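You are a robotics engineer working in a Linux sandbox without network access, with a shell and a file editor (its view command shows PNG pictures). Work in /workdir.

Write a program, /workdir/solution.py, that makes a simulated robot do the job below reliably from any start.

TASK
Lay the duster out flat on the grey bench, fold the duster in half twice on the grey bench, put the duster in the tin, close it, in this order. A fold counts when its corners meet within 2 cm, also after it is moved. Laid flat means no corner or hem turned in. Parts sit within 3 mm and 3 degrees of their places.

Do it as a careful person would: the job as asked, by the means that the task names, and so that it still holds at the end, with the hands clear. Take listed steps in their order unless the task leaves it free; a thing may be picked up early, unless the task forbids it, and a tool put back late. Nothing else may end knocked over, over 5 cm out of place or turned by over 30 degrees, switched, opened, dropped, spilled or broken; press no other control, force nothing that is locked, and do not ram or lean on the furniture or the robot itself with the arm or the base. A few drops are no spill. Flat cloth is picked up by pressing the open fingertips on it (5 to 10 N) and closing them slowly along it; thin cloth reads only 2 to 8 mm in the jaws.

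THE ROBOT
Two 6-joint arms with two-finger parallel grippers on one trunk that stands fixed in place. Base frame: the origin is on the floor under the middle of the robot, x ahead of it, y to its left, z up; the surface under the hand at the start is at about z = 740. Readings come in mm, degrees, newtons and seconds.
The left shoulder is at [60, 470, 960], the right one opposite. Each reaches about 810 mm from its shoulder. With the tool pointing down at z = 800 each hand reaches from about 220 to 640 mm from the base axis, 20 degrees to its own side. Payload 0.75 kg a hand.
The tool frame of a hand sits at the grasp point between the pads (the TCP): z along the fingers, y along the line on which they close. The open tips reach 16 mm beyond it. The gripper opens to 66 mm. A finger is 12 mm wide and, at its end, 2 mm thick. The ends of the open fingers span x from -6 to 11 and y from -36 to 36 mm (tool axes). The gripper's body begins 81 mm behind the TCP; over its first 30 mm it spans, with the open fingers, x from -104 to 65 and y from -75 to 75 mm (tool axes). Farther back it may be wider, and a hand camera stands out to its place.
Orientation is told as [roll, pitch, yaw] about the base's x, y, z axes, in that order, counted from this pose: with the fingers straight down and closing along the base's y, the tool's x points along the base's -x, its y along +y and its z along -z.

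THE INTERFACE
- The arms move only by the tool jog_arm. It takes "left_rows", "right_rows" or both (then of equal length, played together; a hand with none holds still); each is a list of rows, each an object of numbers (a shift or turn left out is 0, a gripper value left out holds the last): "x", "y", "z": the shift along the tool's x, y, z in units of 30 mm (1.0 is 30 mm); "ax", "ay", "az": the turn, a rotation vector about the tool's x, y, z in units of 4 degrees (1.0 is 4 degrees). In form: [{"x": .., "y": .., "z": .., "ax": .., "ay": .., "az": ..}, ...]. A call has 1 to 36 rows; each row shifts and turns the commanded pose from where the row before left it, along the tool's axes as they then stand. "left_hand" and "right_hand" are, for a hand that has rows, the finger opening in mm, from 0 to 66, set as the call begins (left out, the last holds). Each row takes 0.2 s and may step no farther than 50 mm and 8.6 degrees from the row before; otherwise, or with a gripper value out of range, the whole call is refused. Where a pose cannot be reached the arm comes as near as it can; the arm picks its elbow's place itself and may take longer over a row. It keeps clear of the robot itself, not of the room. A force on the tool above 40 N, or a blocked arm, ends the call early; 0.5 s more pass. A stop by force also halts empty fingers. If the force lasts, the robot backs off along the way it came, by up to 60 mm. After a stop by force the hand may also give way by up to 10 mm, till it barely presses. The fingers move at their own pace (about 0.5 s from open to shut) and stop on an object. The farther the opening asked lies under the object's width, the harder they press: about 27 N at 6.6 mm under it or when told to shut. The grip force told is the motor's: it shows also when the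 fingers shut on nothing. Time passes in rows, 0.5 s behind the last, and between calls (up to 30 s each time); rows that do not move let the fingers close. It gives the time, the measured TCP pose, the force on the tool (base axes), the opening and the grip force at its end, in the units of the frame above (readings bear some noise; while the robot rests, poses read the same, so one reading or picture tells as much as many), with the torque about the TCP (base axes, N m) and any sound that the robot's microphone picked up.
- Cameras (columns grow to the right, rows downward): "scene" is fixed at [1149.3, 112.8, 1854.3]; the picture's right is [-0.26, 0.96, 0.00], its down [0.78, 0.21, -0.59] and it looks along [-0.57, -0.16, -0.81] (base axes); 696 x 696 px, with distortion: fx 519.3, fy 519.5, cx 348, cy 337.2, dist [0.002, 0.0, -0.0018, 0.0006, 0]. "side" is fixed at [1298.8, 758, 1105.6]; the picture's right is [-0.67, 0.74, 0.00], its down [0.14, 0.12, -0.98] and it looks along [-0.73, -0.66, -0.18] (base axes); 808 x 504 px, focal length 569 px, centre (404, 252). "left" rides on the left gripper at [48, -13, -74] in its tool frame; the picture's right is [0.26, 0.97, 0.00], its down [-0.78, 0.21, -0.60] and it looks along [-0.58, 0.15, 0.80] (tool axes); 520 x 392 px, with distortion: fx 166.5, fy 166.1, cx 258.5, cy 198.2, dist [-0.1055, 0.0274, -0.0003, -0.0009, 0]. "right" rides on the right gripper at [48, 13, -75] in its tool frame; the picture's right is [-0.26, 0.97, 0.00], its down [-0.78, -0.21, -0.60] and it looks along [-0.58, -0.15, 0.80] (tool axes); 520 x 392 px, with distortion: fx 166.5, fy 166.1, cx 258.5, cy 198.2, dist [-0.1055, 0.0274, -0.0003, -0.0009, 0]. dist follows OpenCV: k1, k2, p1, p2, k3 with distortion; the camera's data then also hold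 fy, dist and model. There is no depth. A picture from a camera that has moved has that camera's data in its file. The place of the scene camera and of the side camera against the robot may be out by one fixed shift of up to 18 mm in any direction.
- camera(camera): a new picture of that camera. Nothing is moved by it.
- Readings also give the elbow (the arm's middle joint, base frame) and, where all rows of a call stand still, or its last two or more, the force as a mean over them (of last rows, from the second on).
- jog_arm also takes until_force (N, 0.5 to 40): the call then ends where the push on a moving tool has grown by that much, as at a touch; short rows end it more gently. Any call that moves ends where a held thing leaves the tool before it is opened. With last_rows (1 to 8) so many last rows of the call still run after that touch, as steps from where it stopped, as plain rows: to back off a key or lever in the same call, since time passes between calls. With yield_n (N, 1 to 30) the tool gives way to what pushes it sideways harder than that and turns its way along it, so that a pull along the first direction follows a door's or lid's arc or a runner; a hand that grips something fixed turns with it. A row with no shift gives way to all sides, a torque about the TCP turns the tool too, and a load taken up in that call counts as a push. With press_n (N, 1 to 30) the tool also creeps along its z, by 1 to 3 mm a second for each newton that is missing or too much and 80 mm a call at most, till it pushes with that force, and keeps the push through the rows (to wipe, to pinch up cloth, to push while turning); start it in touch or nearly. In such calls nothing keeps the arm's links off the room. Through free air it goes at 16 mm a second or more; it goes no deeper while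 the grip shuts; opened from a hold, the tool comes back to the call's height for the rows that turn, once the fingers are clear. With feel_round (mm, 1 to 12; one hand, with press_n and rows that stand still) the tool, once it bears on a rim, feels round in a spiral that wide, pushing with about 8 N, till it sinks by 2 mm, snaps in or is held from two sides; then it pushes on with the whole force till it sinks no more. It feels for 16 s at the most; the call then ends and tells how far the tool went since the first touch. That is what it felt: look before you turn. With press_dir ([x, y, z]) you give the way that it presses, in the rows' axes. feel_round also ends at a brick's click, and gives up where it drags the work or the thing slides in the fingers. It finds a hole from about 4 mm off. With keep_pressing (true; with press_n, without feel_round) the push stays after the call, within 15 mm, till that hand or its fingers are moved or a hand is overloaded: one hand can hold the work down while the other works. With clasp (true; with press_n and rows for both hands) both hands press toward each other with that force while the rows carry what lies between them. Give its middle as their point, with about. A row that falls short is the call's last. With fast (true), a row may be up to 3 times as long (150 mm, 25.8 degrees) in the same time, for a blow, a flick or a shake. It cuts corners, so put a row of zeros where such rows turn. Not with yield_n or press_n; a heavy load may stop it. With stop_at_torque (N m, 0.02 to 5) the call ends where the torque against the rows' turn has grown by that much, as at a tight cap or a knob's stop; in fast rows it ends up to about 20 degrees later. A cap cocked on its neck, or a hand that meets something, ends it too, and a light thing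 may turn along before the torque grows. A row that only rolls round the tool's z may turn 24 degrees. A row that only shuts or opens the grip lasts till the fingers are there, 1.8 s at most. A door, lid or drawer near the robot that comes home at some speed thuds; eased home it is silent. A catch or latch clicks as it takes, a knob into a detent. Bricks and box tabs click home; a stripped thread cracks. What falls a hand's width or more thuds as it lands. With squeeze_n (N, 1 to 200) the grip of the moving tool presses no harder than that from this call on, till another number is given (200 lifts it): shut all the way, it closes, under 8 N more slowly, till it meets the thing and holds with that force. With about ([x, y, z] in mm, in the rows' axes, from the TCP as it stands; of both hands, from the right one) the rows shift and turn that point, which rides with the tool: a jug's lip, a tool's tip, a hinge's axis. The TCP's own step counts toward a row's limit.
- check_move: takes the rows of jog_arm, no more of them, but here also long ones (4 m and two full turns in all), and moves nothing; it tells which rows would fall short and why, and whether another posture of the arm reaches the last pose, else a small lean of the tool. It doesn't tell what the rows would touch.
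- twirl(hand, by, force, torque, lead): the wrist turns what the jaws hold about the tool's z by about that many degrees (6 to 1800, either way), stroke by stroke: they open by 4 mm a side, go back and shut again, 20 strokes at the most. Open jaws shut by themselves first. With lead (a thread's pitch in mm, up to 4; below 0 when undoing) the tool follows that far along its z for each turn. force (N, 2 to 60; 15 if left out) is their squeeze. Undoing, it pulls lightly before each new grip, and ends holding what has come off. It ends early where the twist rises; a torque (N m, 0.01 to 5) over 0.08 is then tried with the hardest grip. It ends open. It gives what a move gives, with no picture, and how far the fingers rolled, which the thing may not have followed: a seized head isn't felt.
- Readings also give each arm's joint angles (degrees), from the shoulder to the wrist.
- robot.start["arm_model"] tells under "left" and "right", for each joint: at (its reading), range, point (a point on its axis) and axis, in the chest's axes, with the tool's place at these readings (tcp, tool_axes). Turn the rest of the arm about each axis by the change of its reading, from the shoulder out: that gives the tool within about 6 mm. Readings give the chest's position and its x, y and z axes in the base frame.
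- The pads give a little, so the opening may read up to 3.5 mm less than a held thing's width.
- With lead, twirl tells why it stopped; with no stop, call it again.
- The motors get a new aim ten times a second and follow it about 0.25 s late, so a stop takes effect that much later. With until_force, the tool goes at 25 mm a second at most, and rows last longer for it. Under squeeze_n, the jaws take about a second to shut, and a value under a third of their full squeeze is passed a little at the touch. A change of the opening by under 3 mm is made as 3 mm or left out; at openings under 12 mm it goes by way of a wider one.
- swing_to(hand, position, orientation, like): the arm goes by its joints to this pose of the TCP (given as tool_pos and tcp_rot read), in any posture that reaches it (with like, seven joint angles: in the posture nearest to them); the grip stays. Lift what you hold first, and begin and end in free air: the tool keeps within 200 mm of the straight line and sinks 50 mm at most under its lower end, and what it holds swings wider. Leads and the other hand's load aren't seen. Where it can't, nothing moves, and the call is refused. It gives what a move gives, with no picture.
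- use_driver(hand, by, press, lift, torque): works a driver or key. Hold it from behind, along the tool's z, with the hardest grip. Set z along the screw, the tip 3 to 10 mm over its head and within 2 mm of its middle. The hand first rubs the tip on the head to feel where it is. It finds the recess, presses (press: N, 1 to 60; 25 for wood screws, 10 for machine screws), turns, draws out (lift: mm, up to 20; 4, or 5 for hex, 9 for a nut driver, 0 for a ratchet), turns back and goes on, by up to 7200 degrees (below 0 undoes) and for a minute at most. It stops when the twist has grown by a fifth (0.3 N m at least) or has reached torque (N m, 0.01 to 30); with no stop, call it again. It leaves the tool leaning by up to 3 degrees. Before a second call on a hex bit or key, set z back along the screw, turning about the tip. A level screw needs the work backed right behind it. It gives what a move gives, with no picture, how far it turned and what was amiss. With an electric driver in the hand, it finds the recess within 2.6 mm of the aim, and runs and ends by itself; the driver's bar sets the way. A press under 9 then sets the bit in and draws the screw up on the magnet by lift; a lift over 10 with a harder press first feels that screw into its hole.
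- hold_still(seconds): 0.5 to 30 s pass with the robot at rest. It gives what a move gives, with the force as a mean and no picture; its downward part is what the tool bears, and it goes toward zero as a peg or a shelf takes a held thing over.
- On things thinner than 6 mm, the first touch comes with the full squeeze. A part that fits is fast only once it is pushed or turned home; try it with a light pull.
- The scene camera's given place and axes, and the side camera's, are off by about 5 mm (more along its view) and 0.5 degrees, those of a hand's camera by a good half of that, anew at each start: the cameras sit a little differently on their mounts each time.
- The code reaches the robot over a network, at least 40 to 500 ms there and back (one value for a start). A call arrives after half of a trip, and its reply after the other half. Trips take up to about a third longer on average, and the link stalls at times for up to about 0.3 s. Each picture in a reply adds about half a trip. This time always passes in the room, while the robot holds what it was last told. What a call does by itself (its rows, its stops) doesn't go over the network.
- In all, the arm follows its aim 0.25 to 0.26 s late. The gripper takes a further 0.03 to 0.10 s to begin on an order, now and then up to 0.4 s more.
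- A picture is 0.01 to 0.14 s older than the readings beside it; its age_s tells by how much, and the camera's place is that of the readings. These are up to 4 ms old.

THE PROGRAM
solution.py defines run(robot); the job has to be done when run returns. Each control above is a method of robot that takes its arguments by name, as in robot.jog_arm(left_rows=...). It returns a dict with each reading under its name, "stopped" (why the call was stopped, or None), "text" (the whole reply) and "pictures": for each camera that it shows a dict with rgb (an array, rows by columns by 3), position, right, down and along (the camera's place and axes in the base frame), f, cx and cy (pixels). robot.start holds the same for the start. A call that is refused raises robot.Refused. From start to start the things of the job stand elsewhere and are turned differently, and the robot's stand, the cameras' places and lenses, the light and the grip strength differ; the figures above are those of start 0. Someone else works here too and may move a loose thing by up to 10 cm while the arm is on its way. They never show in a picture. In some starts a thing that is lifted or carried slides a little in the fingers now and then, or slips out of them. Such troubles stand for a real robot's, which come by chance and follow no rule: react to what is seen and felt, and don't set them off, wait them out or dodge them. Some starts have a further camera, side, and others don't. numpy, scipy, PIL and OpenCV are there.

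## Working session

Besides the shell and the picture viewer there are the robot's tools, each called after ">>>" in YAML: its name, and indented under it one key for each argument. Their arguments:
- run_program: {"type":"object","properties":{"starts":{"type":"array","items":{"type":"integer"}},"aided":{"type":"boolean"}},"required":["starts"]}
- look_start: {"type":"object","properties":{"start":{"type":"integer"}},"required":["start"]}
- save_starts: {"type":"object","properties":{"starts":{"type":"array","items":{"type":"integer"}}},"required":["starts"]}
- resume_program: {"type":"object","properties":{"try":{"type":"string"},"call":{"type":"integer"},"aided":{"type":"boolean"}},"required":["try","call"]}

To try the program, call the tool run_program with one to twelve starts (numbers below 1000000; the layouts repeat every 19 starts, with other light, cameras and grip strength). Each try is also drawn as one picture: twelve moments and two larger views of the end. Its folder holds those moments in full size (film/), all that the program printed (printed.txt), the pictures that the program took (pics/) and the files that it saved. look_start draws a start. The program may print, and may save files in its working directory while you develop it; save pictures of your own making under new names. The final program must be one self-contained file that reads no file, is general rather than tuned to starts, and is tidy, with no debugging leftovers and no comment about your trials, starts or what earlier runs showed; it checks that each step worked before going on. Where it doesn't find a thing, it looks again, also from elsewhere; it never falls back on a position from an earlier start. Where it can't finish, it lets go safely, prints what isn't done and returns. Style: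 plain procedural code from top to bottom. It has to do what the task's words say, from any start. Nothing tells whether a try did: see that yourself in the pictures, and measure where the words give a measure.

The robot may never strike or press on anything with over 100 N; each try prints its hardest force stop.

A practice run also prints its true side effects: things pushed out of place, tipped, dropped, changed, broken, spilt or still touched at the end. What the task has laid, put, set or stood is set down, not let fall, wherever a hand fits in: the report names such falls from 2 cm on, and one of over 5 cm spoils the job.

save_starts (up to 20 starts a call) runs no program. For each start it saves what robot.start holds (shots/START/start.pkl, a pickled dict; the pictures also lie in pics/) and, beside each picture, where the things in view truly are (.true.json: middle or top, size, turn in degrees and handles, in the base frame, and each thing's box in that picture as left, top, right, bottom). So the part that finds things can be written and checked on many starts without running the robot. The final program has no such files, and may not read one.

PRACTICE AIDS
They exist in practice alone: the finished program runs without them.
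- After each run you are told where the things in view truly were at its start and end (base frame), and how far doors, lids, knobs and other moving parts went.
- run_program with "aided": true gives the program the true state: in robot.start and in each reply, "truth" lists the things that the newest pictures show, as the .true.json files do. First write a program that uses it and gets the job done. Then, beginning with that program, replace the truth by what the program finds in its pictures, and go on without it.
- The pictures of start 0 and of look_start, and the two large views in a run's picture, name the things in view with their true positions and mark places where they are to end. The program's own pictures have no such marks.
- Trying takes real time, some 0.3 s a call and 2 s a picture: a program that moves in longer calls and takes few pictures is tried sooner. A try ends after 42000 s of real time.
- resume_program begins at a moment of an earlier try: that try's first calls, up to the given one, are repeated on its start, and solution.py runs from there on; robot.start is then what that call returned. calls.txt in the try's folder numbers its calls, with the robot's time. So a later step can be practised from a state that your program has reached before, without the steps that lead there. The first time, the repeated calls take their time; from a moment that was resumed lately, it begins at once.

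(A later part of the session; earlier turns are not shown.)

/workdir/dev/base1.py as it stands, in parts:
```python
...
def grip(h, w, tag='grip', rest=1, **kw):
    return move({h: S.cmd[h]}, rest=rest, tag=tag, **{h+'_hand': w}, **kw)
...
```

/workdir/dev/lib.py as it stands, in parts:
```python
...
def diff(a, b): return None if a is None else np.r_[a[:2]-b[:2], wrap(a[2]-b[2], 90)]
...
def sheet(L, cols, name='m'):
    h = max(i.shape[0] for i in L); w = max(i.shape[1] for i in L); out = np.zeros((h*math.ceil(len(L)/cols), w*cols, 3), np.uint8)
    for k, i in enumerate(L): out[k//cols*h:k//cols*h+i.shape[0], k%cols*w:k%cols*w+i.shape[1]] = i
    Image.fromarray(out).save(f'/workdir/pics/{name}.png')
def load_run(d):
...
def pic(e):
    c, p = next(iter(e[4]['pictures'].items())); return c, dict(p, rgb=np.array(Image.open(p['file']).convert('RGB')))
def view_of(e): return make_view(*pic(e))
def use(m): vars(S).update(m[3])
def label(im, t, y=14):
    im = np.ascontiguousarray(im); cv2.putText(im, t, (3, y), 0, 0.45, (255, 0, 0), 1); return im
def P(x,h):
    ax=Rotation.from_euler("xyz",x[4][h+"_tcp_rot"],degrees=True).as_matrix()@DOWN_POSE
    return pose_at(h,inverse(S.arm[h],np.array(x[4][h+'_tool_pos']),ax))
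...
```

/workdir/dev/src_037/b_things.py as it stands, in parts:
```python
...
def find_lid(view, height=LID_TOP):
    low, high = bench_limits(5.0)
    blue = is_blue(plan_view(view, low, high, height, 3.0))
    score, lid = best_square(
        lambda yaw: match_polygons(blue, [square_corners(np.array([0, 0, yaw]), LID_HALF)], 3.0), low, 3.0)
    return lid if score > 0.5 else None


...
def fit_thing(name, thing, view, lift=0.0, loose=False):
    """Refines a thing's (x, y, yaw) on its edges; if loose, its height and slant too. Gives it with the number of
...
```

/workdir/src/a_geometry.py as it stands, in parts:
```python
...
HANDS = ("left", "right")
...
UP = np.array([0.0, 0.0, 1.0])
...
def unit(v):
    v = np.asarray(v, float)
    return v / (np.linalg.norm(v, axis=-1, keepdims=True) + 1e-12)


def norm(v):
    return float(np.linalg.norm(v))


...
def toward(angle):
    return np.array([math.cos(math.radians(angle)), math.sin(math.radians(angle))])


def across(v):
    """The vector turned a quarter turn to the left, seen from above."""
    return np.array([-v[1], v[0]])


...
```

```bash
cd /workdir; cat > dev/f2.py <<'EOF'
# usage: f2.py RUN...  -> one line per second-fold attempt
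exec(open('/workdir/dev/lib.py').read())
def sp(T):
    C=np.array(T['duster']['own_corners']); D=np.linalg.norm(C[:,None]-C[None],axis=2); return np.sort(D[np.triu_indices(4,1)]).round().astype(int)
for run in sys.argv[1:]:
  for d in sorted(glob.glob(f'/workdir/runs/{run}*'),key=lambda d:int(d.split('start')[-1])):
    try: log=pickle.load(open(d+'/log.pkl','rb'))
    except Exception: continue
    line=None
    for e in log:
        if e[0]=='mark' and e[2]=='strip':
            if line: print(line)
            line=f"{d.split('/')[-1]} @{e[1]} strip {sp(e[4])[:2]} top{e[4]['duster']['top_z']-740:.0f}"
        elif line and e[0]=='note':
            a=e[2]
            if a[0]=='box': line+=f" |{e[1]} box{a[2][3:].round()}"
            if a[0]=='pinch': line+=f" pinch{a[1]}"
            if a[0]=='gripped': line+=f" grip@{e[1]} {a[1]} {a[2] if len(a)>2 else ''}"
            if a[0]=='uneven': line+=f" unev{a[1].round()}"
        elif line and e[0]=='mark' and e[2]=='packet':
            print(line,'=> PACKET',sp(e[4])[-1]); line=None
    if line: print(line,'...')
EOF
python3 dev/f2.py 035 036 037 038
```

```text
035_start9 @106 strip [2 9] top15 |108 box[117. 239.] pinch[2.6] |133 box[119. 165.] grip@140 2.6 [  5   5 156 160 161 165] => PACKET 14
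035_start12 @110 strip [ 8 11] top20 |112 box[115. 244.] pinch[2.5] |134 box[124. 152.] grip@139 0.0 [  1   9 138 139 147 148] => PACKET 148
035_start14 @145 strip [4 4] top15 |147 box[120. 245.] pinch[2.4] |159 box[122. 153.] grip@166 0.0 [  1   3 147 148 150 151] => PACKET 151
035_start14 @276 strip [2 5] top8 |278 box[121. 243.] pinch[2.2] |291 box[121. 162.] grip@297 0.0 [  2   7 155 156 157 158] => PACKET 158
035_start17 @159 strip [1 8] top13 |161 box[120. 244.] pinch[2.4] |170 box[122. 161.] grip@177 0.0 [  4   6 152 155 157 160] => PACKET 160
035_start17 @253 strip [3 5] top9 |255 box[119. 245.] pinch[3.1] |275 box[122. 163.] grip@280 0.0 [  7   8 152 159 160 167] => PACKET 167
035_start18 @185 strip [ 3 10] top18 |187 box[119. 242.] pinch[2.2] |209 box[120. 163.] grip@216 0.0 [  2   4 163 164 165 166] => PACKET 166
037_start0 @201 strip [5 5] top16 |203 box[117. 240.] pinch[2.2] grip@222 2.9 [  3   4 157 160 160 163] => PACKET 12
037_start6 @128 strip [26 49] top20 => PACKET 272
037_start6 @289 strip [196 226] top32 => PACKET 327
037_start6 @342 strip [1 5] top10 |344 box[121. 244.] pinch[2.2] grip@366 2.9 [  2   2 164 164 166 166] => PACKET 9
037_start8 @181 strip [2 3] top8 |183 box[120. 243.] pinch[1.9] grip@204 2.5 [  1   5 196 196 199 199] => PACKET 83
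037_start9 @387 strip [4 8] top9 |389 box[120. 241.] ...
037_start13 @130 strip [ 4 10] top16 |132 box[120. 243.] pinch[2.8] grip@152 3.1 [  3   4 163 163 167 167] => PACKET 12
037_start15 @312 strip [3 9] top16 |314 box[120. 242.] pinch[2.2] grip@333 2.8 [  6   8 155 155 160 160] ...
037_start16 @134 strip [ 5 11] top16 |136 box[121. 244.] pinch[2.5] grip@163 2.9 [  1   4 162 162 166 166] => PACKET 12
037_start16 @365 strip [1 4] top19 |367 box[119. 246.] ...
038_start2 @138 strip [5 6] top11 |140 box[122. 245.] pinch[3.1] grip@163 2.9 [  1   4 164 164 167 167] unev[-0.  2.] => PACKET 13
038_start4 @231 strip [5 6] top9 |233 box[122. 241.] pinch[1.4] grip@249 1.7 [  4   6 208 211 214 216] unev[ 140. -178.] |279 box[119. 244.] pinch[2.2] grip@297 2.5 [  2   8 159 160 165 166] unev[-4.  3.] => PACKET 18
038_start7 @248 strip [3 7] top10 |250 box[122. 244.] pinch[2.2] grip@270 3.3 [  1   2 163 164 164 165] unev[ 4. -5.] => PACKET 8
038_start9 @308 strip [10 16] top20 |310 box[114. 245.] pinch[2.0] grip@337 2.3 [ 21  54 106 117 160 171] unev[ 42. -69.] |366 box[117. 235.] pinch[2.0] grip@388 2.3 [ 45  50  85 124 125 167] unev[ 16. -35.] |417 box[106. 238.] => PACKET 241
038_start11 @166 strip [ 2 14] top21 |168 box[121. 242.] pinch[0.0] pinch[2.4] grip@202 2.4 [  2   6 157 159 160 162] unev[ 2. -6.] => PACKET 46
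038_start14 @175 strip [196 231] top22 => PACKET 326
038_start14 @231 strip [40 43] top6 |233 box[122. 245.] pinch[2.2] grip@251 2.6 [ 40  44 157 165 165 168] unev[ 0. -2.] => PACKET 55
038_start17 @145 strip [ 7 41] top21 |147 box[117. 244.] pinch[1.8] grip@160 2.2 [ 27  28 180 188 204 210] unev[22. 20.] |189 box[124. 240.] pinch[1.8] grip@214 2.4 [ 37 111 154 178 211 218] unev[ 13. -20.] => PACKET 233
038_start18 @180 strip [4 7] top8 |182 box[120. 246.] pinch[1.4] grip@205 0.0 [  4  11 237 239 245 247] |234 box[121. 250.] pinch[1.8] grip@249 1.8 [ 16  38 168 179 205 215] unev[15. -0.] => PACKET 125
```

```bash
cd /workdir; head -c 1500 dev/e10.py; echo; for i in 5 6 7 8 9; do echo "--- e$i"; grep -E '^def |^#|"""' dev/e$i.py | head -12; done; cat dev/resume.py
```

```text
VERBOSE = False
LIMIT = 300
def hang_info(tag):
    glance('side', 'scene'); mark('hang'); C = true_corners()
    say(tag, 'z', np.sort(C[:, 2] - 740).round().astype(int), spread_of(), [S.arm[h].gap for h in HANDS])
def shake(vector, pattern):
    rows = {h: [dict(zip('xyz', map(float, aim_of(h)[1].T @ (np.array(vector, float) * s) / 30))) for s in pattern] for h in HANDS}
    r = take(S.robot.jog_arm(left_rows=rows['left'], right_rows=rows['right'], fast=True))
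    if r['stopped']:
        say('stopped', r['stopped'])
        for h in HANDS: S.arm[h].planned = S.arm[h].q
def spread(body, grips, flip=False, shaking=False):
    way, y, yaws = -toward(body)[0] * (-1 if flip else 1), free_middle(0.0), {hand: grips[hand].yaw for hand in HANDS}
    apart = norm((pose_of("left")[0] - pose_of("right")[0])[:2])
    hang = hanging_poses(385.0, y, apart, 262.0, yaws)
    if hang is None:
        note("no hang", yaws, apart)
        return False
    move({hand: [raised(hand, 90.0), hang[hand]] for hand in HANDS}, 24.0)
    apart = stretch(330.0)
    hang_info('hang'); glance('left')
    if shaking:
        shake([140, 0, 0], [0.5, -1, 1, -1, 1, -1, 1, -1, 0.5, 0, 0, 0]); hang_info('quick')
        shake([75, 0, 0], [1, -1, -1, 1, 1, -1, -1, 1, 1, -1, -1, 1, 0, 0, 0]); hang_info('slow'); glance('left')
    path = lay_path(way, y, apart, yaws)
    if path is None:
        note("no path", yaws, apart)
        return False
    move({hand: path[hand][:-1] for hand in HANDS}, 16.0)
    if fli
--- e5
def see(tag='SEE'):
def fold(points, closing, goal, mid):
def do_fold(poses, mid, goal):
def folds():
def body(robot):
def run(robot): dev_run(robot, body)
--- e6
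def corners(tag): say(tag, true_corners().ravel())
def body(robot):
--- e7
def corners(tag): say(tag, true_corners().ravel())
def body(robot):
--- e8
def corners(tag):
def box_of(outline):
def fold1(goal):
def body(robot):
--- e9
def watch(*c): glance(*(c or ('side', 'left', 'right')))
def lay(look_on):
def body(robot):
def run(robot): dev_run(robot, body)
# usage: resume.py run:call ... > dev/blobs.py
exec(open('/workdir/dev/lib.py').read())
import base64, zlib
print('BLOBS = [')
for a in sys.argv[1:]:
    run, n = a.split(':'); n = int(n); log = load_run(run)
    m = [e for e in log if e[0] == 'mark' and e[1] == n][-1]; t = ([0] + [e[4]['time'] for e in log if e[0] == 'call' and e[1] <= n and 'time' in e[4]])[-1]
    key = m[4]['duster']['own_corners'] if m[4] and 'duster' in m[4] else None
    print(f' ({key}, {t}, {n}, {a!r}, {base64.b64encode(zlib.compress(pickle.dumps(m[3]))).decode()!r}),')
print(']')
print('''def resumed(robot):
    D = robot.truth.get('duster')
    key, t, n, name, blob = min(BLOBS, key=lambda b: norm(np.array(b[0]) - D['own_corners'])) if D and len(BLOBS) > 1 else BLOBS[0]
    restore(robot, blob); robot.n = n; S.reply = {'time': t}; print('resumed', name); mark('cal'); return name''')
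```

```bash
cd /workdir; cat > dev/t25.py <<'EOF'
exec(open('/workdir/dev/lib.py').read())
np.set_printoptions(precision=2, suppress=True, linewidth=200)
for run,a in [('038_start4',233),('038_start4',279),('038_start18',182),('038_start18',234),('037_start8',183),('038_start2',140),('038_start7',250),('037_start13',132),('038_start11',168)]:
    log=load_run(run); use([e for e in log if e[0]=='mark'][0]); print('==',run,a); box=None
    for e in log:
        if e[0]=='note' and e[1]==a and e[2][0]=='box': box=e[2][2]
        if e[0]=='note' and e[1]>a and e[2][0]=='pinch':
            print('  pinch',e[2][1])
            if e[2][1][0]>1: break
        if e[0]=='call' and e[1]>a and e[2]=='jog_arm' and 'press_n' in e[3]:
            p,ax=P(e,'left'); inw=toward(box[2]); d=p[:2]-(box[:2]-box[3]/2*inw); axis=unit(np.cross(ax[:,1],UP))
            print(f"  {e[1]} inset {d@inw:5.1f} side {d@across(inw):5.1f} z {p[2]-740:4.1f} roll {math.degrees(ax[2,1]):5.2f} lean {math.degrees(ax[2,0]):5.1f} F {np.array(e[4]['left_wrist_force'])} M {np.array(e[4]['left_moment'])@axis:5.2f} gap {e[4]['left_finger_gap']}")
EOF
python3 dev/t25.py
```

```text
== 038_start4 233
  237 inset   2.1 side  -0.9 z  0.4 roll -0.23 lean  -0.3 F [-2.9  4.9 12.4] M  0.33 gap 56.0
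  238 inset   4.0 side  -2.8 z  1.0 roll  0.48 lean  -0.4 F [-3.8  5.5  6.6] M -0.18 gap 55.2
  239 inset   4.3 side  -3.6 z  0.7 roll -0.01 lean  -0.5 F [ 0.4 -0.3  8.6] M  0.33 gap 55.7
  240 inset   5.5 side  -5.3 z  0.5 roll  0.39 lean  -0.5 F [-3.8  6.2 11.7] M -0.27 gap 55.2
  241 inset   5.5 side  -5.7 z  0.7 roll -0.41 lean  -0.7 F [ 1.3 -2.8  9.7] M  0.44 gap 55.7
  242 inset   9.3 side  -2.2 z  0.4 roll -0.52 lean  -0.7 F [ 1.   0.3 11.4] M  0.21 gap 6.7
  pinch [1.4]
== 038_start4 279
  283 inset  -2.0 side   0.5 z  0.4 roll  0.01 lean  -0.1 F [-3.2  3.6 11.2] M  0.16 gap 56.0
  284 inset  -1.1 side  -1.7 z  0.8 roll  0.20 lean  -0.1 F [-4.1  5.4  6.7] M -0.17 gap 55.7
  285 inset  -0.7 side  -2.7 z  0.8 roll -0.59 lean  -0.3 F [ 0.4 -3.   9.1] M  0.46 gap 56.3
  286 inset  -0.3 side  -3.7 z  0.6 roll  0.01 lean  -0.3 F [-3.3  5.6 10.5] M -0.05 gap 55.7
  287 inset   1.0 side  -7.3 z  0.4 roll -0.46 lean  -0.6 F [-2.6  2.2 10.8] M  0.05 gap 7.3
  pinch [2.2]
== 038_start18 182
  187 inset   2.9 side  -4.1 z  0.8 roll -0.59 lean  -0.5 F [-4.1  7.2 11.9] M  0.41 gap 56.2
  192 inset   0.9 side   0.9 z  0.8 roll -0.67 lean  -0.2 F [-3.5  5.2 15.2] M  0.52 gap 56.2
  193 inset   2.0 side  -0.5 z  0.7 roll  0.23 lean  -0.1 F [-3.4  6.3  8.4] M -0.21 gap 55.4
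  194 inset   2.7 side  -2.0 z  0.8 roll -0.48 lean  -0.5 F [ 0.9 -1.3  9.3] M  0.46 gap 55.8
  195 inset   2.9 side  -2.3 z  0.8 roll  0.01 lean  -0.5 F [-3.2  6.5 10.6] M -0.20 gap 55.4
  196 inset   3.1 side  -2.6 z  0.7 roll -0.29 lean  -0.7 F [ 0.9 -2.2 10.1] M  0.41 gap 55.8
  197 inset   5.7 side  -6.3 z  0.7 roll -1.50 lean  -1.0 F [-1.  -0.6  9.3] M  0.05 gap 7.2
  pinch [1.4]
== 038_start18 234
  239 inset  -1.8 side  -2.4 z  0.7 roll -0.46 lean  -0.3 F [-1.9  3.9 13.7] M  0.51 gap 56.5
  240 inset  -1.4 side  -3.1 z  0.6 roll -0.05 lean  -0.1 F [-4.2  6.4  8. ] M  0.01 gap 56.2
  241 inset   0.1 side  -6.7 z  0.5 roll -0.37 lean  -0.6 F [-0.2  0.5  3. ] M -0.01 gap 6.5
  pinch [1.8]
== 037_start8 183
  187 inset   3.8 side   1.4 z -0.2 roll -0.08 lean  -0.5 F [-2.1  4.6 10.9] M  0.32 gap 56.1
  188 inset   5.1 side  -0.8 z -0.1 roll  0.32 lean  -0.6 F [-3.1  5.4  7.2] M -0.14 gap 55.5
  189 inset   5.0 side  -1.6 z -0.1 roll -0.28 lean  -0.7 F [-0.2  1.   9.6] M  0.33 gap 56.1
  190 inset   6.8 side  -4.2 z -0.4 roll  0.42 lean  -0.6 F [-3.8  6.9 11.5] M -0.22 gap 55.5
  191 inset   6.9 side  -4.5 z -0.2 roll -0.39 lean  -1.0 F [ 1.  -3.6  8.8] M  0.39 gap 55.8
  192 inset   8.0 side  -4.7 z -0.2 roll -0.69 lean  -1.0 F [1.  0.5 7.6] M  0.05 gap 6.2
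  pinch [1.9]
== 038_start2 140
  144 inset   3.2 side  -1.4 z  1.8 roll -0.19 lean  -0.3 F [-3.7  2.3 13.7] M  0.22 gap 56.3
  149 inset   3.0 side  -4.8 z  2.2 roll -0.99 lean  -0.8 F [-3.6  4.7 11.3] M  0.43 gap 56.3
  154 inset  -0.3 side   2.8 z  1.9 roll -0.49 lean  -0.5 F [-4.4  5.9 12.4] M  0.38 gap 56.3
  155 inset   1.9 side  -0.1 z  1.7 roll -0.10 lean  -1.0 F [-4.   6.7  6.4] M -0.09 gap 55.9
  156 inset   3.2 side  -3.8 z  1.6 roll -0.70 lean  -1.3 F [-0.9  2.5  9.7] M  0.13 gap 6.4
  pinch [3.1]
== 038_start7 250
  255 inset   3.5 side  -3.1 z  0.2 roll -0.62 lean  -0.1 F [-4.9  6.2 10.8] M  0.42 gap 56.6
  260 inset   0.4 side  -0.3 z -0.0 roll -0.75 lean  -0.7 F [-3.8  3.8 13.2] M  0.47 gap 56.6
  261 inset   1.4 side  -1.1 z -0.1 roll -0.05 lean  -0.8 F [-3.6  5.5  7.6] M -0.02 gap 56.2
  262 inset   3.9 side  -4.1 z -0.1 roll -0.27 lean  -1.2 F [ 0.3 -0.8  4.1] M  0.01 gap 5.9
  pinch [2.2]
== 037_start13 132
  137 inset   0.8 side  -0.8 z  1.0 roll -0.61 lean   0.2 F [-2.9  5.2 12.4] M  0.37 gap 56.1
  138 inset   2.7 side  -3.8 z  1.0 roll  0.09 lean   0.0 F [-3.1  5.8  7.2] M -0.22 gap 55.5
  139 inset   3.8 side  -5.3 z  0.9 roll -0.84 lean  -0.4 F [ 1.2 -2.8  9.3] M  0.38 gap 56.1
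  140 inset   3.7 side  -5.6 z  0.6 roll -0.33 lean  -0.4 F [-3.7  6.  12.2] M -0.24 gap 55.5
  141 inset   3.7 side  -5.6 z  0.6 roll -0.34 lean  -0.5 F [ 0.3 -0.5 10.1] M -0.03 gap 55.5
  142 inset   5.6 side  -5.8 z  1.1 roll -1.15 lean  -0.5 F [-1.   0.7  0.1] M  0.02 gap 7.8
  pinch [2.8]
== 038_start11 168
  173 inset   2.1 side   0.8 z  2.0 roll -0.84 lean  -0.5 F [-1.6  2.8 14.1] M  0.51 gap 56.3
  174 inset   2.8 side   0.2 z  1.9 roll -0.14 lean  -0.5 F [-4.3  6.7  7.8] M -0.16 gap 56.0
  175 inset   2.9 side  -0.9 z  1.9 roll -0.63 lean  -0.6 F [ 0.5 -1.5  9.8] M  0.41 gap 56.3
  176 inset   3.7 side  -2.1 z  1.9 roll  0.07 lean  -0.9 F [-3.6  5.9 11.6] M -0.31 gap 55.6
  177 inset   3.9 side  -2.8 z  2.1 roll -0.92 lean  -1.2 F [ 2.6 -3.9  9.4] M  0.36 gap 56.0
  178 inset   6.3 side  -3.3 z  1.7 roll -1.52 lean  -1.1 F [-1.2  0.3 10.2] M  0.06 gap 5.9
  pinch [0.0]
  183 inset   6.8 side   1.4 z  1.7 roll -0.33 lean  -0.4 F [-3.3  5.2 10.5] M  0.20 gap 55.6
  188 inset   2.1 side  -1.3 z  2.2 roll -1.14 lean  -0.3 F [-2.9  3.5 12.6] M  0.46 gap 56.0
  193 inset   4.2 side   0.7 z  2.1 roll -1.13 lean  -0.6 F [-3.7  6.8 12.7] M  0.41 gap 56.0
  194 inset   5.3 side  -0.7 z  1.9 roll -0.33 lean  -0.6 F [-4.6  6.   7.2] M  0.04 gap 55.6
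  195 inset   6.9 side  -4.0 z  1.7 roll -0.82 lean  -1.1 F [-3.   5.8 10.9] M  0.02 gap 7.3
  pinch [2.4]
```

```bash
cd /workdir; cat > dev/t26.py <<'EOF'
exec(open('/workdir/dev/lib.py').read())
np.set_printoptions(precision=2, suppress=True, linewidth=200)
rows=[]
for d in sorted(glob.glob('/workdir/runs/03[678]*')):
    try: log=load_run(d.split('/')[-1])
    except Exception: continue
    use([e for e in log if e[0]=='mark'][0]); calls=[e for e in log if e[0]=='call']; stage='flat'
    marks={e[1]:e[2] for e in log if e[0]=='mark'}
    for i,e in enumerate(calls):
        if e[1]-1 in marks: stage=marks[e[1]-1]
        for h in HANDS:
            if e[3].get(h+'_hand')==7.0:
                prev=[c for c in calls[:i] if h+'_rows' in c[3]]
                seq=[]
                for c in prev[::-1]:
                    if 'press_n' not in c[3]: break
                    ax=P(c,h)[1]; seq.append(np.array(c[4][h+'_moment'])@unit(np.cross(ax[:,1],UP)))
                if i+1<len(calls): rows.append((stage,d[-9:],e[1],h,np.array(seq[::-1]),calls[i+1][4][h+'_finger_gap']))
for st in ('see','fold1','ridge'):
    R=[r for r in rows if r[0]==st]; print(st,len(R))
    for lo,hi in ((0,.13),(.13,.25),(.25,.35),(.35,9)):
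        g=np.array([r[5] for r in R if lo<=abs(r[4][-1])<hi]); print('  ',lo,hi,len(g),np.sort(g) if len(g)<45 else np.histogram(g,[0,.5,1.2,1.6,2,2.5,3,20])[0])
print(np.bincount([len(r[4]) for r in rows]))
for r in rows:
    if r[0]=='fold1': print(r[1:])
EOF
python3 dev/t26.py
```

```text
see 430
   0 0.13 308 [ 30   0  10 114 110  22  22]
   0.13 0.25 43 [0.  0.  1.1 1.2 1.2 1.3 1.4 1.5 1.6 1.6 1.6 1.7 1.7 1.7 1.7 1.7 1.8 1.9 1.9 1.9 1.9 1.9 1.9 1.9 1.9 1.9 1.9 1.9 2.1 2.1 2.1 2.1 2.2 2.2 2.2 2.2 2.2 2.2 2.4 2.5 2.8 3.9 5.9]
   0.25 0.35 59 [ 7  1  4 19 25  1  2]
   0.35 9 20 [0.  0.  0.  0.  0.  1.6 1.7 1.8 1.9 1.9 1.9 2.  2.  2.1 2.1 2.2 2.2 2.2 2.2 9.1]
fold1 40
   0 0.13 24 [0.  0.  1.7 1.7 1.7 1.7 1.7 1.8 1.8 1.9 1.9 1.9 1.9 1.9 2.  2.  2.  2.  2.  2.1 2.1 2.2 2.2 2.2]
   0.13 0.25 1 [1.6]
   0.25 0.35 6 [1.4 1.7 1.7 1.8 1.9 2.4]
   0.35 9 9 [0.  0.  1.7 1.8 1.8 1.9 2.  2.  2.1]
ridge 19
   0 0.13 10 [1.8 1.8 2.  2.  2.2 2.2 2.2 2.4 2.8 3.1]
   0.13 0.25 0 []
   0.25 0.35 3 [2.2 2.2 2.5]
   0.35 9 6 [0.  1.4 1.4 1.8 1.9 2.2]
[  0  49 183  47  53 157]
('37_start0', 193, 'left', array([-0.26,  0.11]), 1.9)
('37_start0', 193, 'right', array([ 0.23, -0.19,  0.33, -0.35,  0.32]), 2.4)
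('7_start13', 122, 'left', array([-0.4 , -0.13,  0.25, -0.39,  0.13]), 2.2)
('7_start13', 122, 'right', array([ 0.25, -0.15,  0.41, -0.18,  0.17]), 1.6)
('7_start15', 304, 'left', array([-0.1]), 1.7)
('7_start15', 304, 'right', array([0.01]), 1.7)
('7_start16', 126, 'left', array([-0.34,  0.15, -0.27,  0.27, -0.36]), 2.0)
('7_start16', 126, 'right', array([0.06]), 2.1)
('7_start16', 357, 'left', array([-0.26,  0.2 , -0.2 ,  0.25, -0.42]), 2.1)
('7_start16', 357, 'right', array([0.04]), 2.0)
('37_start6', 110, 'left', array([-0.25,  0.02]), 1.7)
('37_start6', 110, 'right', array([0.39, 0.02]), 0.0)
('37_start6', 120, 'right', array([ 0.31, -0.15,  0.43, -0.3 ,  0.41]), 1.7)
('37_start6', 279, 'left', array([-0.36,  0.13, -0.25, -0.14, -0.08]), 1.8)
('37_start6', 279, 'right', array([ 0.6 ,  0.17, -0.13,  0.52]), 0.0)
('37_start6', 286, 'right', array([0.26, 0.  ]), 0.0)
('37_start6', 334, 'left', array([-0.43,  0.05]), 1.7)
('37_start6', 334, 'right', array([ 0.27, -0.03]), 2.0)
('37_start8', 173, 'left', array([-0.35,  0.11]), 1.9)
('37_start8', 173, 'right', array([ 0.46,  0.17, -0.16,  0.48, -0.27]), 1.9)
('37_start9', 379, 'left', array([-0.4 ,  0.22, -0.42,  0.33, -0.38]), 2.0)
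('37_start9', 379, 'right', array([0.11]), 2.0)
('8_start11', 158, 'left', array([-0.42,  0.14, -0.44,  0.27, -0.36]), 1.8)
('8_start11', 158, 'right', array([ 0.45, -0.04]), 2.1)
('8_start14', 172, 'left', array([-0.37,  0.21, -0.34,  0.3 , -0.35]), 0.0)
('8_start14', 172, 'right', array([ 0.29,  0.14, -0.12,  0.44]), 1.9)
('8_start14', 223, 'left', array([-0.47,  0.24, -0.42,  0.26, -0.35]), 1.7)
('8_start14', 223, 'right', array([ 0.21, -0.15,  0.15,  0.  ]), 1.9)
('8_start17', 137, 'left', array([-0.38,  0.22, -0.39,  0.36, -0.31]), 1.8)
('8_start17', 137, 'right', array([ 0.35, -0.05]), 1.9)
('8_start18', 172, 'left', array([-0.48,  0.14, -0.34,  0.33, -0.38]), 1.8)
('8_start18', 172, 'right', array([ 0.13, -0.19,  0.36, -0.2 ,  0.31]), 1.4)
('38_start2', 130, 'left', array([-0.3 , -0.08]), 1.8)
('38_start2', 130, 'right', array([ 0.43, -0.02]), 2.2)
('38_start4', 223, 'left', array([-0.17,  0.14, -0.35,  0.26, -0.28]), 1.7)
('38_start4', 223, 'right', array([0.1]), 2.0)
('38_start7', 240, 'left', array([-0.48,  0.11]), 1.9)
('38_start7', 240, 'right', array([0.26, 0.08]), 2.2)
('38_start9', 300, 'left', array([-0.49, -0.04]), 1.7)
('38_start9', 300, 'right', array([ 0.3 , -0.11]), 2.0)
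```

```bash
cd /workdir; grep -l feel_round dev/*.py dev/src_*/*.py; cat > dev/lids.py <<'EOF'
exec(open('/workdir/dev/lib.py').read())
for run in sys.argv[1:]:
  for d in sorted(glob.glob(f'/workdir/runs/{run}*'),key=lambda d:int(d.split('start')[-1])):
    try: log=pickle.load(open(d+'/log.pkl','rb'))
    except Exception: continue
    on=False
    for e in log:
        if e[0]=='mark' and e[2]=='lid':
            if not on: print('==',d.split('/')[-1])
            on=True; T=e[4]; print(e[1],'lid',np.array(T['blue lid']['centre']),T['blue lid']['yaw'],'tin',np.array(T['tin']['centre']),T['tin']['yaw'])
        elif on and e[0]=='note': print('  ',e[1],*e[2])
EOF
python3 dev/lids.py 033 034 035 037 038; python3 - <<'EOF'
import json
for t in json.load(open('/workdir/shots/0/pics/000_scene.true.json'))['things']:
    if t['name'] in ('tin','blue lid'): print(t)
EOF
```

```text
== 038_start2
199 lid [425. 430. 757.] 2.0 tin [ 410. -309.  762.] 125.0
   202 closely left lid [ 0.2  3.2 -0. ] 51
   207 closely left lid [-0.   0.5  0. ] 33
   207 knob True [-0.   0.5  0. ] [ 0.9 -5.5 -1.2]
   214 lid moved True [ 41.9 202.7]
216 lid [382. 218. 757.] -26.0 tin [ 410. -309.  762.] 125.0
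   219 closely left lid [-0.9  1.5 -0.4] 44
   224 closely left lid [-0.1  0.2 -0.1] 31
   224 knob True [-0.1  0.2 -0.1] [-1.2 -4.6 -1.4]
   230 lid moved True [ 2.  -1.5]
232 lid [344.  12. 757.] -55.0 tin [ 410. -309.  762.] 125.0
   234 height tin [-5.  -8.8 -1.1] 18 [11.9 -3.4 -3.1 12.3]
   236 closely right tin [-3.8 -2.7  3.2] 15
   238 closely right tin [ 2.4  0.4 -1.8] 26
   241 closely right lid [1.  0.9 0.4] 20
   244 closely right lid [-1.9  2.8 -0.4] 16
   244 knob True [-1.9  2.8 -0.4] [-3.9  2.3 -0.5]
   245 tin again [ 1.2  2.6 -0.9] 40
   251 down [2.5 0.6 5.6] 29.3
   255 height lid [ 3.7 -3.7 -0.1] 59 [-3.3 -2.6  3.5  2.8]
   255 free [ 2. -3. 37.  1.  2.]
   260 closely right lid [ 3.3 -3.6  1.9] 17
   265 closely right lid [ 1.1 -4.1  1.1] 10
   265 knob False [0. 0. 0.] [-8.2 -2.7 -0. ]
   271 lid moved True [ 3.4 -0.7]
273 lid [345.  13. 757.] -54.0 tin [ 410. -309.  762.] 126.0
   275 height tin [ 0.1 -3.5  0.7] 20 [ 0.2 -0.1 -1.2 -0.9]
   277 closely right tin [-3.9 -2.1  3.1] 17
   279 closely right tin [ 1.6  0.6 -1.4] 28
   282 closely right lid [0.5 0.5 0.9] 12
   287 closely right lid [-1.5  2.5 -0.8] 16
   287 knob True [-1.5  2.5 -0.8] [-4.3  1.5 -1. ]
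   288 tin again [ 2.1  1.8 -1.1] 40
   294 down [0.5 0.3 3. ] 29.3
   298 height lid [ 2.6 -3.3 -0.9] 58 [-3.2 -3.3 -3.4 -3.3]
   298 free [ 0. -2. 34. -1.  0.]
== 038_start4
334 lid [466. 421. 757.] -179.0 tin [ 466. -360.  762.] -153.0
   337 closely left lid [ 1.3  2.4 -0.6] 18
   340 closely left lid [-2.5  0.2 -1.9] 14
   340 knob True [-2.5  0.2 -1.9] [-13.2   2.4  -2. ]
   346 lid moved True [9.7 0.7]
348 lid [354.   6. 757.] -152.0 tin [ 466. -360.  762.] -153.0
   350 height tin [-8.8 -7.5  1.3] 18 [18.6 -1.5 -6.5 13.6]
   352 closely right tin [-0.9 -1.6  1.1] 12
   354 closely right tin [ 1.6  0.  -0.9] 33
   357 closely right lid [-2.   1.2  1.3] 13
   360 closely right lid [-1.8 -1.4  1.9] 5
   360 knob False [0. 0. 0.] [-6.6  6.2  2.6]
   361 tin again [-0.2  1.5 -0.3] 31
   367 down [2.8 0.2 8.7] 28.8
   371 height lid [ 2.9  0.5 -6.8] 65 [2.3 3.  2.4 1.7]
   371 free [ 1.  1. 40. -6.  0.]
   376 closely right lid [ 6.6 -2.1  0.2] 56
   379 closely right lid [-0.4  0.4  0. ] 31
   379 knob True [-0.4  0.4  0. ] [-1.4  9.9  0.6]
   385 lid moved True [ 6.7 -3.4]
387 lid [351.   2. 757.] -153.0 tin [ 466. -360.  762.] -153.0
   389 height tin [-8.3 -6.8  1. ] 21 [17.3 -1.6 -5.5 13.4]
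   391 closely right tin [-1.4 -1.3  1.6] 13
   393 closely right tin [ 1.2  0.4 -0.5] 33
   396 closely right lid [-2.   1.2  1.1] 12
   401 closely right lid [-3.5 -1.7  2.8] 7
   401 knob False [0. 0. 0.] [-6.1  5.5  2.1]
   402 tin again [ 0.5  0.8 -1.2] 31
   408 down [-0.2 -0.2  0.4] 29.1
   412 height lid [-0.7  0.4 -1.2] 64 [-3.8 -3.  -3.6 -4.4]
   412 free [-2.  1. 34.  0.  0.]
   417 closely right lid [ 2.7 -2.6  0.1] 21
   421 closely right lid [ 2.2 -3.   0.1] 8
   421 knob False [0. 0. 0.] [ 1.2 10.5  1. ]
   427 lid moved True [ 2.2 -0.7]
429 lid [346.   5. 757.] -152.0 tin [ 463. -361.  762.] -153.0
   431 height tin [-7.8 -7.   0.6] 18 [16.4 -2.7 -5.2 13.9]
   433 closely right tin [-0.2 -2.9  0.1] 22
   435 closely right tin [0.5 1.4 0.6] 29
   438 closely right lid [-2.6  1.   1.6] 13
   443 closely right lid [-3.8 -4.1 -1.7] 19
   443 knob True [-3.8 -4.1 -1.7] [-9.5  1.9  1. ]
   444 tin again [-0.1  1.4 -0.8] 32
   450 down [3.6 0.4 3.9] 29.1
== 038_start7
305 lid [296. 426. 757.] -180.0 tin [ 400. -286.  762.] 97.0
   308 closely left lid [ 0.6  3.3 -0.1] 27
   311 closely left lid [ 0.6  1.6 -0. ] 12
   311 knob True [ 0.6  1.6 -0. ] [ 2.  -0.2 -0.1]
   317 lid moved True [ 3.7 -1.5]
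319 lid [344.   9. 757.] -174.0 tin [ 400. -286.  762.] 97.0
   321 height tin [ 0.6 -0.6  0.5] 28 [-0.4  0.4 -1.  -1.8]
   323 closely right tin [-1.4  0.1  0.2] 35
   325 closely right tin [-0.2  1.4  0.4] 35
   328 closely right lid [-8.7  2.6 -1. ] 24
   331 closely right lid [-1.7  2.8  1.1] 22
   331 knob True [-1.7  2.8  1.1] [-10.6   4.2  -0.4]
   332 tin again [ 1.3 -1.3 -0.9] 29
   338 down [ 0.5 -0.1  6.3] 29.2
   342 height lid [ 4.9 -3.5  1.7] 62 [-3.2 -2.8  2.8  2.3]
   342 free [ 2. -1. 37.  2.  2.]
   347 closely right lid [ 0.1 -3.   3.3] 9
   351 lid moved False [  32.3 -288.7]
353 lid [ 402. -287.  799.] -171.0 tin [ 400. -286.  762.] 97.0
   355 height tin [-1.2  0.   0.3] 1 [-1.2 -0.4  0.3 -0.5]
359 lid [ 402. -287.  799.] -171.0 tin [ 400. -286.  762.] 97.0
   361 height tin [-1.1 -0.   0.3] 1 [-1.1 -0.3  0.3 -0.5]
365 lid [ 402. -287.  799.] -171.0 tin [ 400. -286.  762.] 97.0
   367 height tin [-1.7  0.2  0.4] 1 [-2.2 -0.6  0.6 -1. ]
371 lid [ 402. -287.  799.] -171.0 tin [ 400. -286.  762.] 97.0
   373 height tin [ 1.9  0.  -0.5] 1 [ 1.9  0.6 -0.5  0.8]
377 lid [ 402. -287.  799.] -171.0 tin [ 400. -286.  762.] 97.0
   379 height tin [-1.7 -0.   0.4] 1 [-1.7 -0.5  0.4 -0.7]
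383 lid [ 402. -287.  799.] -171.0 tin [ 400. -286.  762.] 97.0
   385 height tin [ 0.8 -0.  -0.2] 1 [ 0.8  0.3 -0.2  0.3]
{'name': 'tin', 'centre': [499.0, -421.0, 762.0], 'size': [170.0, 170.0, 45.0], 'yaw': 51.0, 'tilt': 0, 'foot_top_z': [740.0, 785.0], 'box': [169, 312, 260, 395]}
{'name': 'blue lid', 'centre': [447.0, 228.0, 757.0], 'size': [174.0, 174.0, 34.0], 'yaw': -44.0, 'tilt': 0, 'foot_top_z': [740.0, 774.0], 'box': [421, 357, 518, 439]}
```

```bash
cd /workdir; cat > dev/t27.py <<'EOF'
exec(open('/workdir/dev/lib.py').read())
L=[]
for run,ns in [('038_start4',(350,354,357,360,371,412)),('038_start7',(328,331,347))]:
    log=load_run(run); use([e for e in log if e[0]=='mark'][0])
    for e in log:
        if e[0]=='call' and e[1] in ns:
            c,p=pic(e); L.append(label(p['rgb'].copy(),f'{run} {e[1]} {c}'))
sheet(L,3)
EOF
python3 dev/t27.py
```

```text
(no output)
```

View /workdir/pics/m.png

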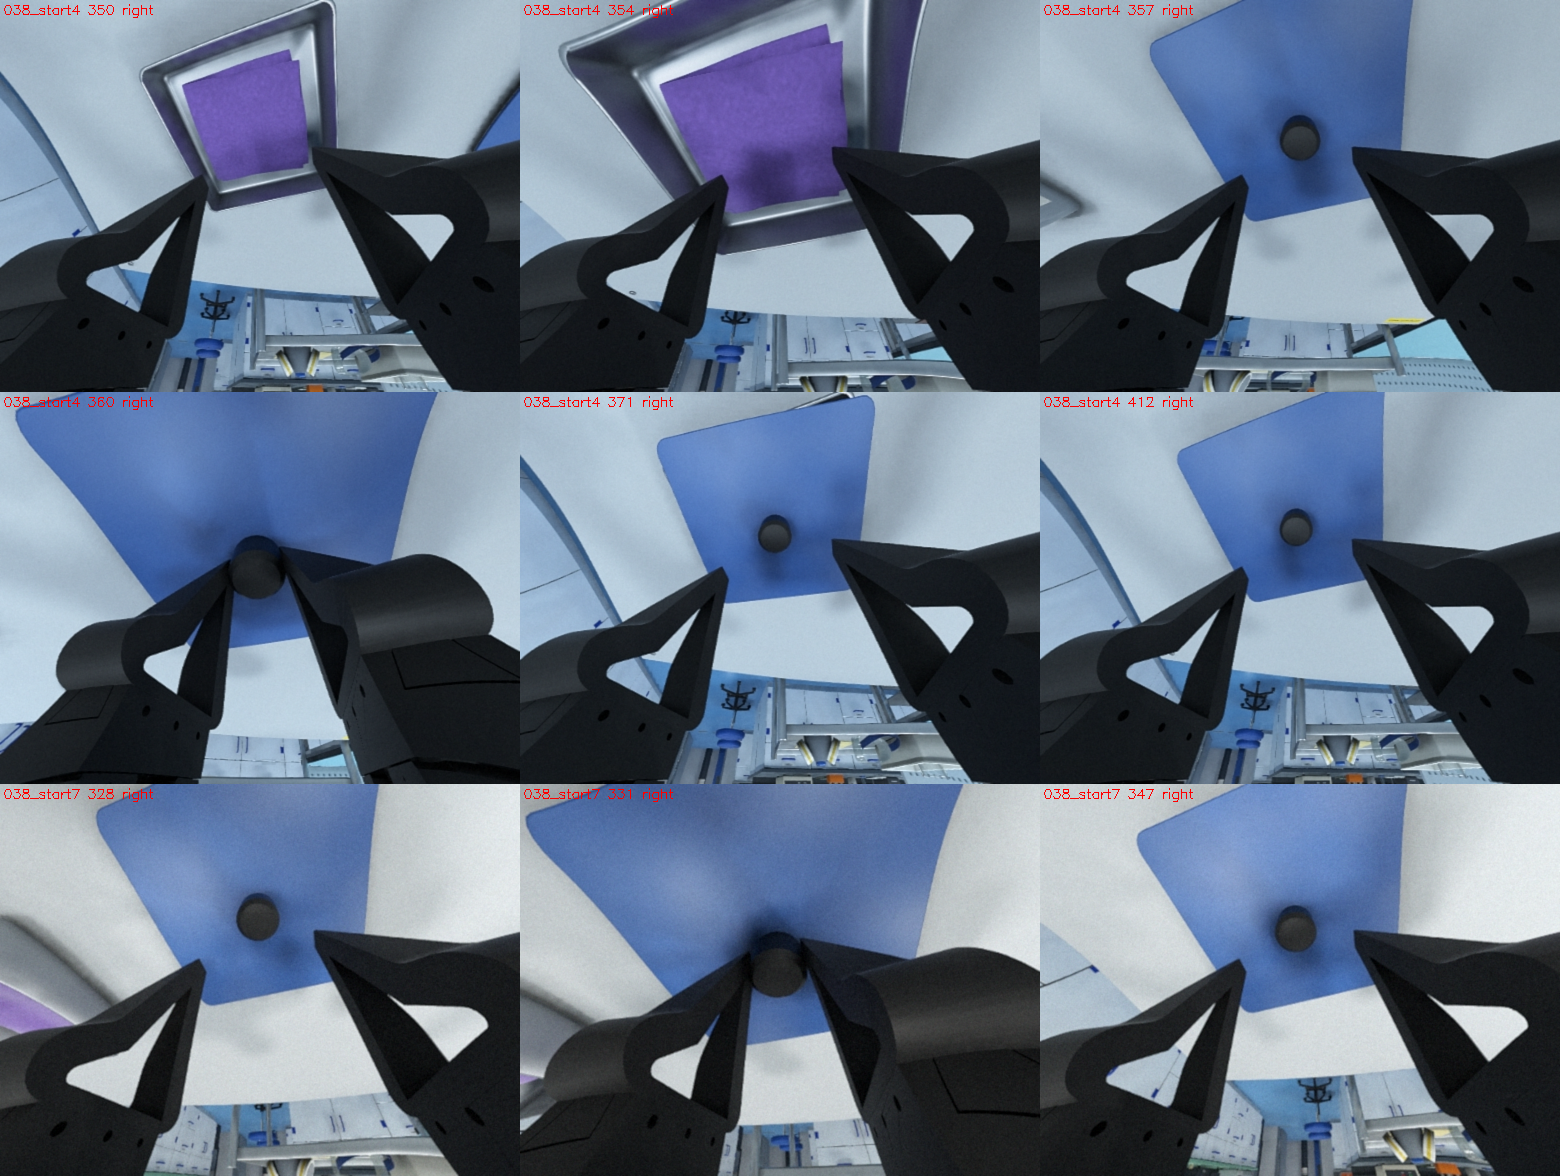

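```bash
cd /workdir; cat > dev/t28.py <<'EOF'
exec(open('/workdir/dev/lib.py').read())
out=[]
for d in sorted(glob.glob('/workdir/runs/038*'))+sorted(glob.glob('/workdir/runs/037*'))[:6]:
    run=d.split('/')[-1]; log=load_run(run); marks=[e for e in log if e[0]=='mark']; use(marks[0]); calls={e[1]:e for e in log if e[0]=='call'}
    for e in log:
        if e[0]=='note' and e[2][0]=='closely' and e[2][2]=='lid':
            c=calls[e[1]]; T={t['name']:t for t in c[4].get('truth') or []}
            if 'blue lid' not in T: continue
            l=T['blue lid']; lift=l['centre'][2]-757
            if lift>2: continue
            v=view_of(c); lid=find_lid(v)
            if lid is None: continue
            lid=fit_thing('lid',lid,v)[0]
            th,ag,hs=fit_thing('lid',lid,v,0.0,loose=True)
            print(run,e[1],v.name,f'cam z {v.place[2]-740:.0f} agree {e[2][4]} -> {ag} mean {hs.mean():.1f}',hs,diff(th,np.r_[l['centre'][:2],l['yaw']]), diff(lid,np.r_[l['centre'][:2],l['yaw']]))
EOF
python3 dev/t28.py
```

```text
038_start1 27 left cam z 152 agree 53 -> 54 mean -0.9 [-1.7 -0.4 -0.1 -1.5] [ 1.3 -3.9  0.5] [ 1.3 -3.8  0.5]
038_start1 30 left cam z 106 agree 35 -> 36 mean -0.7 [-1.4 -0.2  0.1 -1.1] [ 2.3 -3.8  0.5] [ 2.3 -3.7  0.5]
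038_start10 27 left cam z 150 agree 17 -> 54 mean -2.4 [-2.6 -2.1 -2.1 -2.6] [-2.3 -4.6 -0.5] [-2.  -4.5 -1.1]
038_start11 27 left cam z 151 agree 21 -> 50 mean -2.5 [-3. -2. -2. -3.] [ 0.2 -5.  -0.4] [ 1.  -4.4 -0.8]
038_start14 27 left cam z 147 agree 17 -> 53 mean -2.5 [-2.9 -1.9 -2.  -3. ] [ 1.2 -5.4  0.3] [ 1.2 -4.8 -0.4]
038_start14 30 left cam z 100 agree 13 -> 29 mean -2.2 [-2.4 -1.7 -2.1 -2.7] [ 0.8 -4.4  0.3] [-1.9 -2.5  3.1]
038_start17 27 left cam z 151 agree 13 -> 56 mean -2.4 [-2.4 -2.3 -2.5 -2.6] [-1.8 -4.1 -0.7] [-1.8 -2.4 -0.7]
038_start17 38 left cam z 149 agree 24 -> 55 mean -2.6 [-2.6 -2.4 -2.7 -2.8] [  1.7 -10.7  -0.7] [ 1.9 -9.1 -0.7]
038_start17 41 left cam z 104 agree 16 -> 38 mean -2.2 [-2.2 -2.  -2.2 -2.4] [  1.2 -10.8  -0.8] [ -1.6 -10.8   2. ]
038_start18 27 left cam z 155 agree 11 -> 62 mean -1.8 [-2.1 -1.7 -1.5 -1.9] [-0.8 -3.2  0.7] [-0.2 -3.2  0.6]
038_start18 34 left cam z 153 agree 31 -> 54 mean -1.6 [-2.1 -1.7 -1.2 -1.6] [-0.6 -2.   0.8] [-0.2 -2.   0.7]
038_start18 39 left cam z 109 agree 19 -> 37 mean -1.2 [-2.  -1.4 -0.4 -1.1] [-0.4 -2.1  0.8] [ 0.1 -3.3  0.6]
038_start2 27 left cam z 150 agree 45 -> 45 mean -1.0 [-1.2 -0.7 -0.8 -1.3] [-0.3 -5.4 -1. ] [-0.6 -5.3 -1.5]
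038_start2 202 left cam z 151 agree 51 -> 54 mean -1.2 [-1.3 -1.1 -1.  -1.2] [ 0.7 -5.8 -1.1] [ 0.9 -5.5 -1.2]
038_start2 207 left cam z 105 agree 33 -> 33 mean -0.5 [-0.8 -0.5 -0.3 -0.6] [ 0.9 -5.4 -1. ] [ 0.9 -5.5 -1.2]
038_start2 219 left cam z 149 agree 44 -> 45 mean -1.1 [-1.5 -1.  -0.7 -1.2] [-1.1 -3.7 -1. ] [-1.1 -3.7 -1.3]
038_start2 224 left cam z 106 agree 31 -> 31 mean -0.3 [-0.8 -0.4  0.3 -0.1] [-1.1 -4.4 -1.2] [-1.2 -4.6 -1.4]
038_start2 241 right cam z 150 agree 20 -> 54 mean -4.5 [-4.1 -4.2 -4.8 -4.7] [-3.2 -1.7 -0.4] [-5.2 -5.7 -0.5]
038_start2 244 right cam z 102 agree 16 -> 37 mean -4.2 [-3.6 -3.9 -4.8 -4.5] [-3.2 -2.9 -0.3] [-10.3  -2.1  -0.6]
038_start2 282 right cam z 151 agree 12 -> 52 mean -4.6 [-3.9 -4.2 -5.2 -4.9] [-2.8 -2.3 -1. ] [-7.7 -1.8 -1.3]
038_start2 287 right cam z 102 agree 16 -> 35 mean -4.0 [-3.7 -3.7 -4.2 -4.2] [-3.5 -3.2 -0.9] [-10.3  -2.7  -1. ]
038_start4 27 left cam z 147 agree 7 -> 55 mean -2.5 [-3. -2. -2. -3.] [-8.7  3.8  0.2] [-9.7  2.3  0.1]
038_start4 34 left cam z 148 agree 20 -> 51 mean -2.3 [-2.8 -1.7 -1.8 -2.8] [-8.2  3.4  0.3] [-8.3  4.  -0.6]
038_start4 337 left cam z 149 agree 18 -> 51 mean -2.3 [-2.7 -1.8 -1.9 -2.8] [-11.8   2.4   0.3] [-11.7   3.3  -0.1]
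038_start4 357 right cam z 149 agree 13 -> 53 mean -3.9 [-4.1 -3.2 -3.7 -4.5] [-6.9  6.9  1.3] [-8.   6.   3.8]
038_start4 360 right cam z 102 agree 5 -> 37 mean -3.3 [-3.6 -2.9 -3.1 -3.8] [-6.9  6.6  1.3] [-8.7  4.9  4.7]
038_start4 396 right cam z 149 agree 12 -> 51 mean -3.5 [-3.8 -2.9 -3.3 -4.1] [-6.9  6.7  1.1] [-6.1  5.9  1.9]
038_start4 401 right cam z 101 agree 7 -> 35 mean -3.1 [-3.3 -2.7 -2.9 -3.6] [-6.8  5.6  1.1] [-12.    5.8   0.6]
038_start4 438 right cam z 150 agree 13 -> 52 mean -3.7 [-3.9 -3.1 -3.5 -4.3] [-6.5  6.3  1.2] [-7.1  5.4  3.3]
038_start4 443 right cam z 101 agree 19 -> 34 mean -2.7 [-3.  -2.4 -2.5 -3.1] [-6.9  5.7  1.2] [-9.5  1.9  1. ]
038_start5 27 left cam z 146 agree 32 -> 50 mean -1.5 [-1.9 -1.5 -1.1 -1.5] [ 6.  -7.3 -1.2] [ 6.1 -7.2 -1.6]
038_start7 27 left cam z 149 agree 0 -> 40 mean -1.2 [-1.8 -1.  -0.6 -1.3] [-0.1 -2.7 -0.1] [-1.4 -2.6  0.4]
038_start7 34 left cam z 149 agree 23 -> 44 mean -1.5 [-2.4 -1.  -0.7 -2.1] [ 0.4 -3.1 -0.1] [ 0.5 -2.8 -0.2]
038_start7 308 left cam z 150 agree 27 -> 51 mean -1.5 [-2.2 -1.  -0.8 -2. ] [ 1.3 -1.6  0. ] [ 1.4 -1.2 -0.1]
038_start7 328 right cam z 145 agree 24 -> 48 mean -2.8 [-2.4 -1.9 -3.2 -3.7] [-6.3  2.2 -0.2] [-9.   2.9 -1.4]
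038_start7 331 right cam z 98 agree 22 -> 30 mean -2.4 [-2.2 -1.6 -2.6 -3.2] [-6.4  1.7 -0.3] [-10.6   4.2  -0.4]
038_start8 27 left cam z 143 agree 26 -> 52 mean -1.8 [-1.4 -1.2 -2.2 -2.4] [-7.1 -3.3  0.1] [-7.2 -2.8 -0.6]
038_start9 27 left cam z 147 agree 20 -> 51 mean -2.4 [-2.1 -2.1 -2.6 -2.6] [-2.4 -6.6 -0.4] [-2.2 -6.2 -1.5]
038_start9 32 left cam z 101 agree 14 -> 36 mean -1.9 [-1.5 -1.5 -2.3 -2.2] [-2.1 -6.5 -0.5] [-4.6 -7.1  2. ]
037_start0 27 left cam z 156 agree 30 -> 49 mean -1.7 [-2.1 -1.1 -1.4 -2.4] [-1.3 -4.6 -0.3] [-1.  -4.5 -0.5]
037_start0 30 left cam z 110 agree 20 -> 39 mean -1.4 [-1.2 -0.5 -1.6 -2.3] [-1.2 -4.  -0.5] [-0.1 -3.3 -0.4]
037_start1 27 left cam z 152 agree 51 -> 53 mean -0.9 [-1.6 -0.4 -0.2 -1.4] [ 1.3 -4.2  0.5] [ 1.3 -4.1  0.5]
037_start1 30 left cam z 106 agree 28 -> 37 mean -0.8 [-1.6 -0.2  0.  -1.3] [ 2.5 -3.8  0.5] [ 2.6 -3.6  0.5]
037_start12 27 left cam z 153 agree 35 -> 56 mean -1.8 [-2.1 -1.9 -1.5 -1.6] [ -1.3 -10.2  -0.1] [-1.2 -9.7 -0.3]
037_start12 32 left cam z 107 agree 16 -> 39 mean -1.5 [-1.7 -1.9 -1.2 -1. ] [-1.7 -9.8 -0.1] [-1.5 -8.9 -0.4]
037_start13 27 left cam z 144 agree 47 -> 47 mean -1.0 [-1.6 -1.2 -0.3 -0.7] [-5.7 -5.4 -0.9] [-5.5 -6.  -0.9]
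037_start13 31 left cam z 98 agree 12 -> 36 mean -1.1 [-1.8 -1.4 -0.4 -0.8] [-5.6 -4.9 -0.4] [-7.4 -5.   1. ]
037_start15 27 left cam z 147 agree 39 -> 50 mean -1.5 [-2.  -1.1 -1.1 -1.9] [ 1.1 -3.3  0. ] [ 0.7 -3.1 -0.8]
037_start15 30 left cam z 101 agree 14 -> 35 mean -1.9 [-2.  -1.6 -1.8 -2.2] [ 1.  -3.4 -0. ] [-0.3 -0.2 -0. ]
037_start16 27 left cam z 147 agree 46 -> 46 mean -0.9 [-1.2 -0.7 -0.6 -1.1] [ 0.8 -4.1 -0.2] [ 0.5 -4.  -0.8]
```

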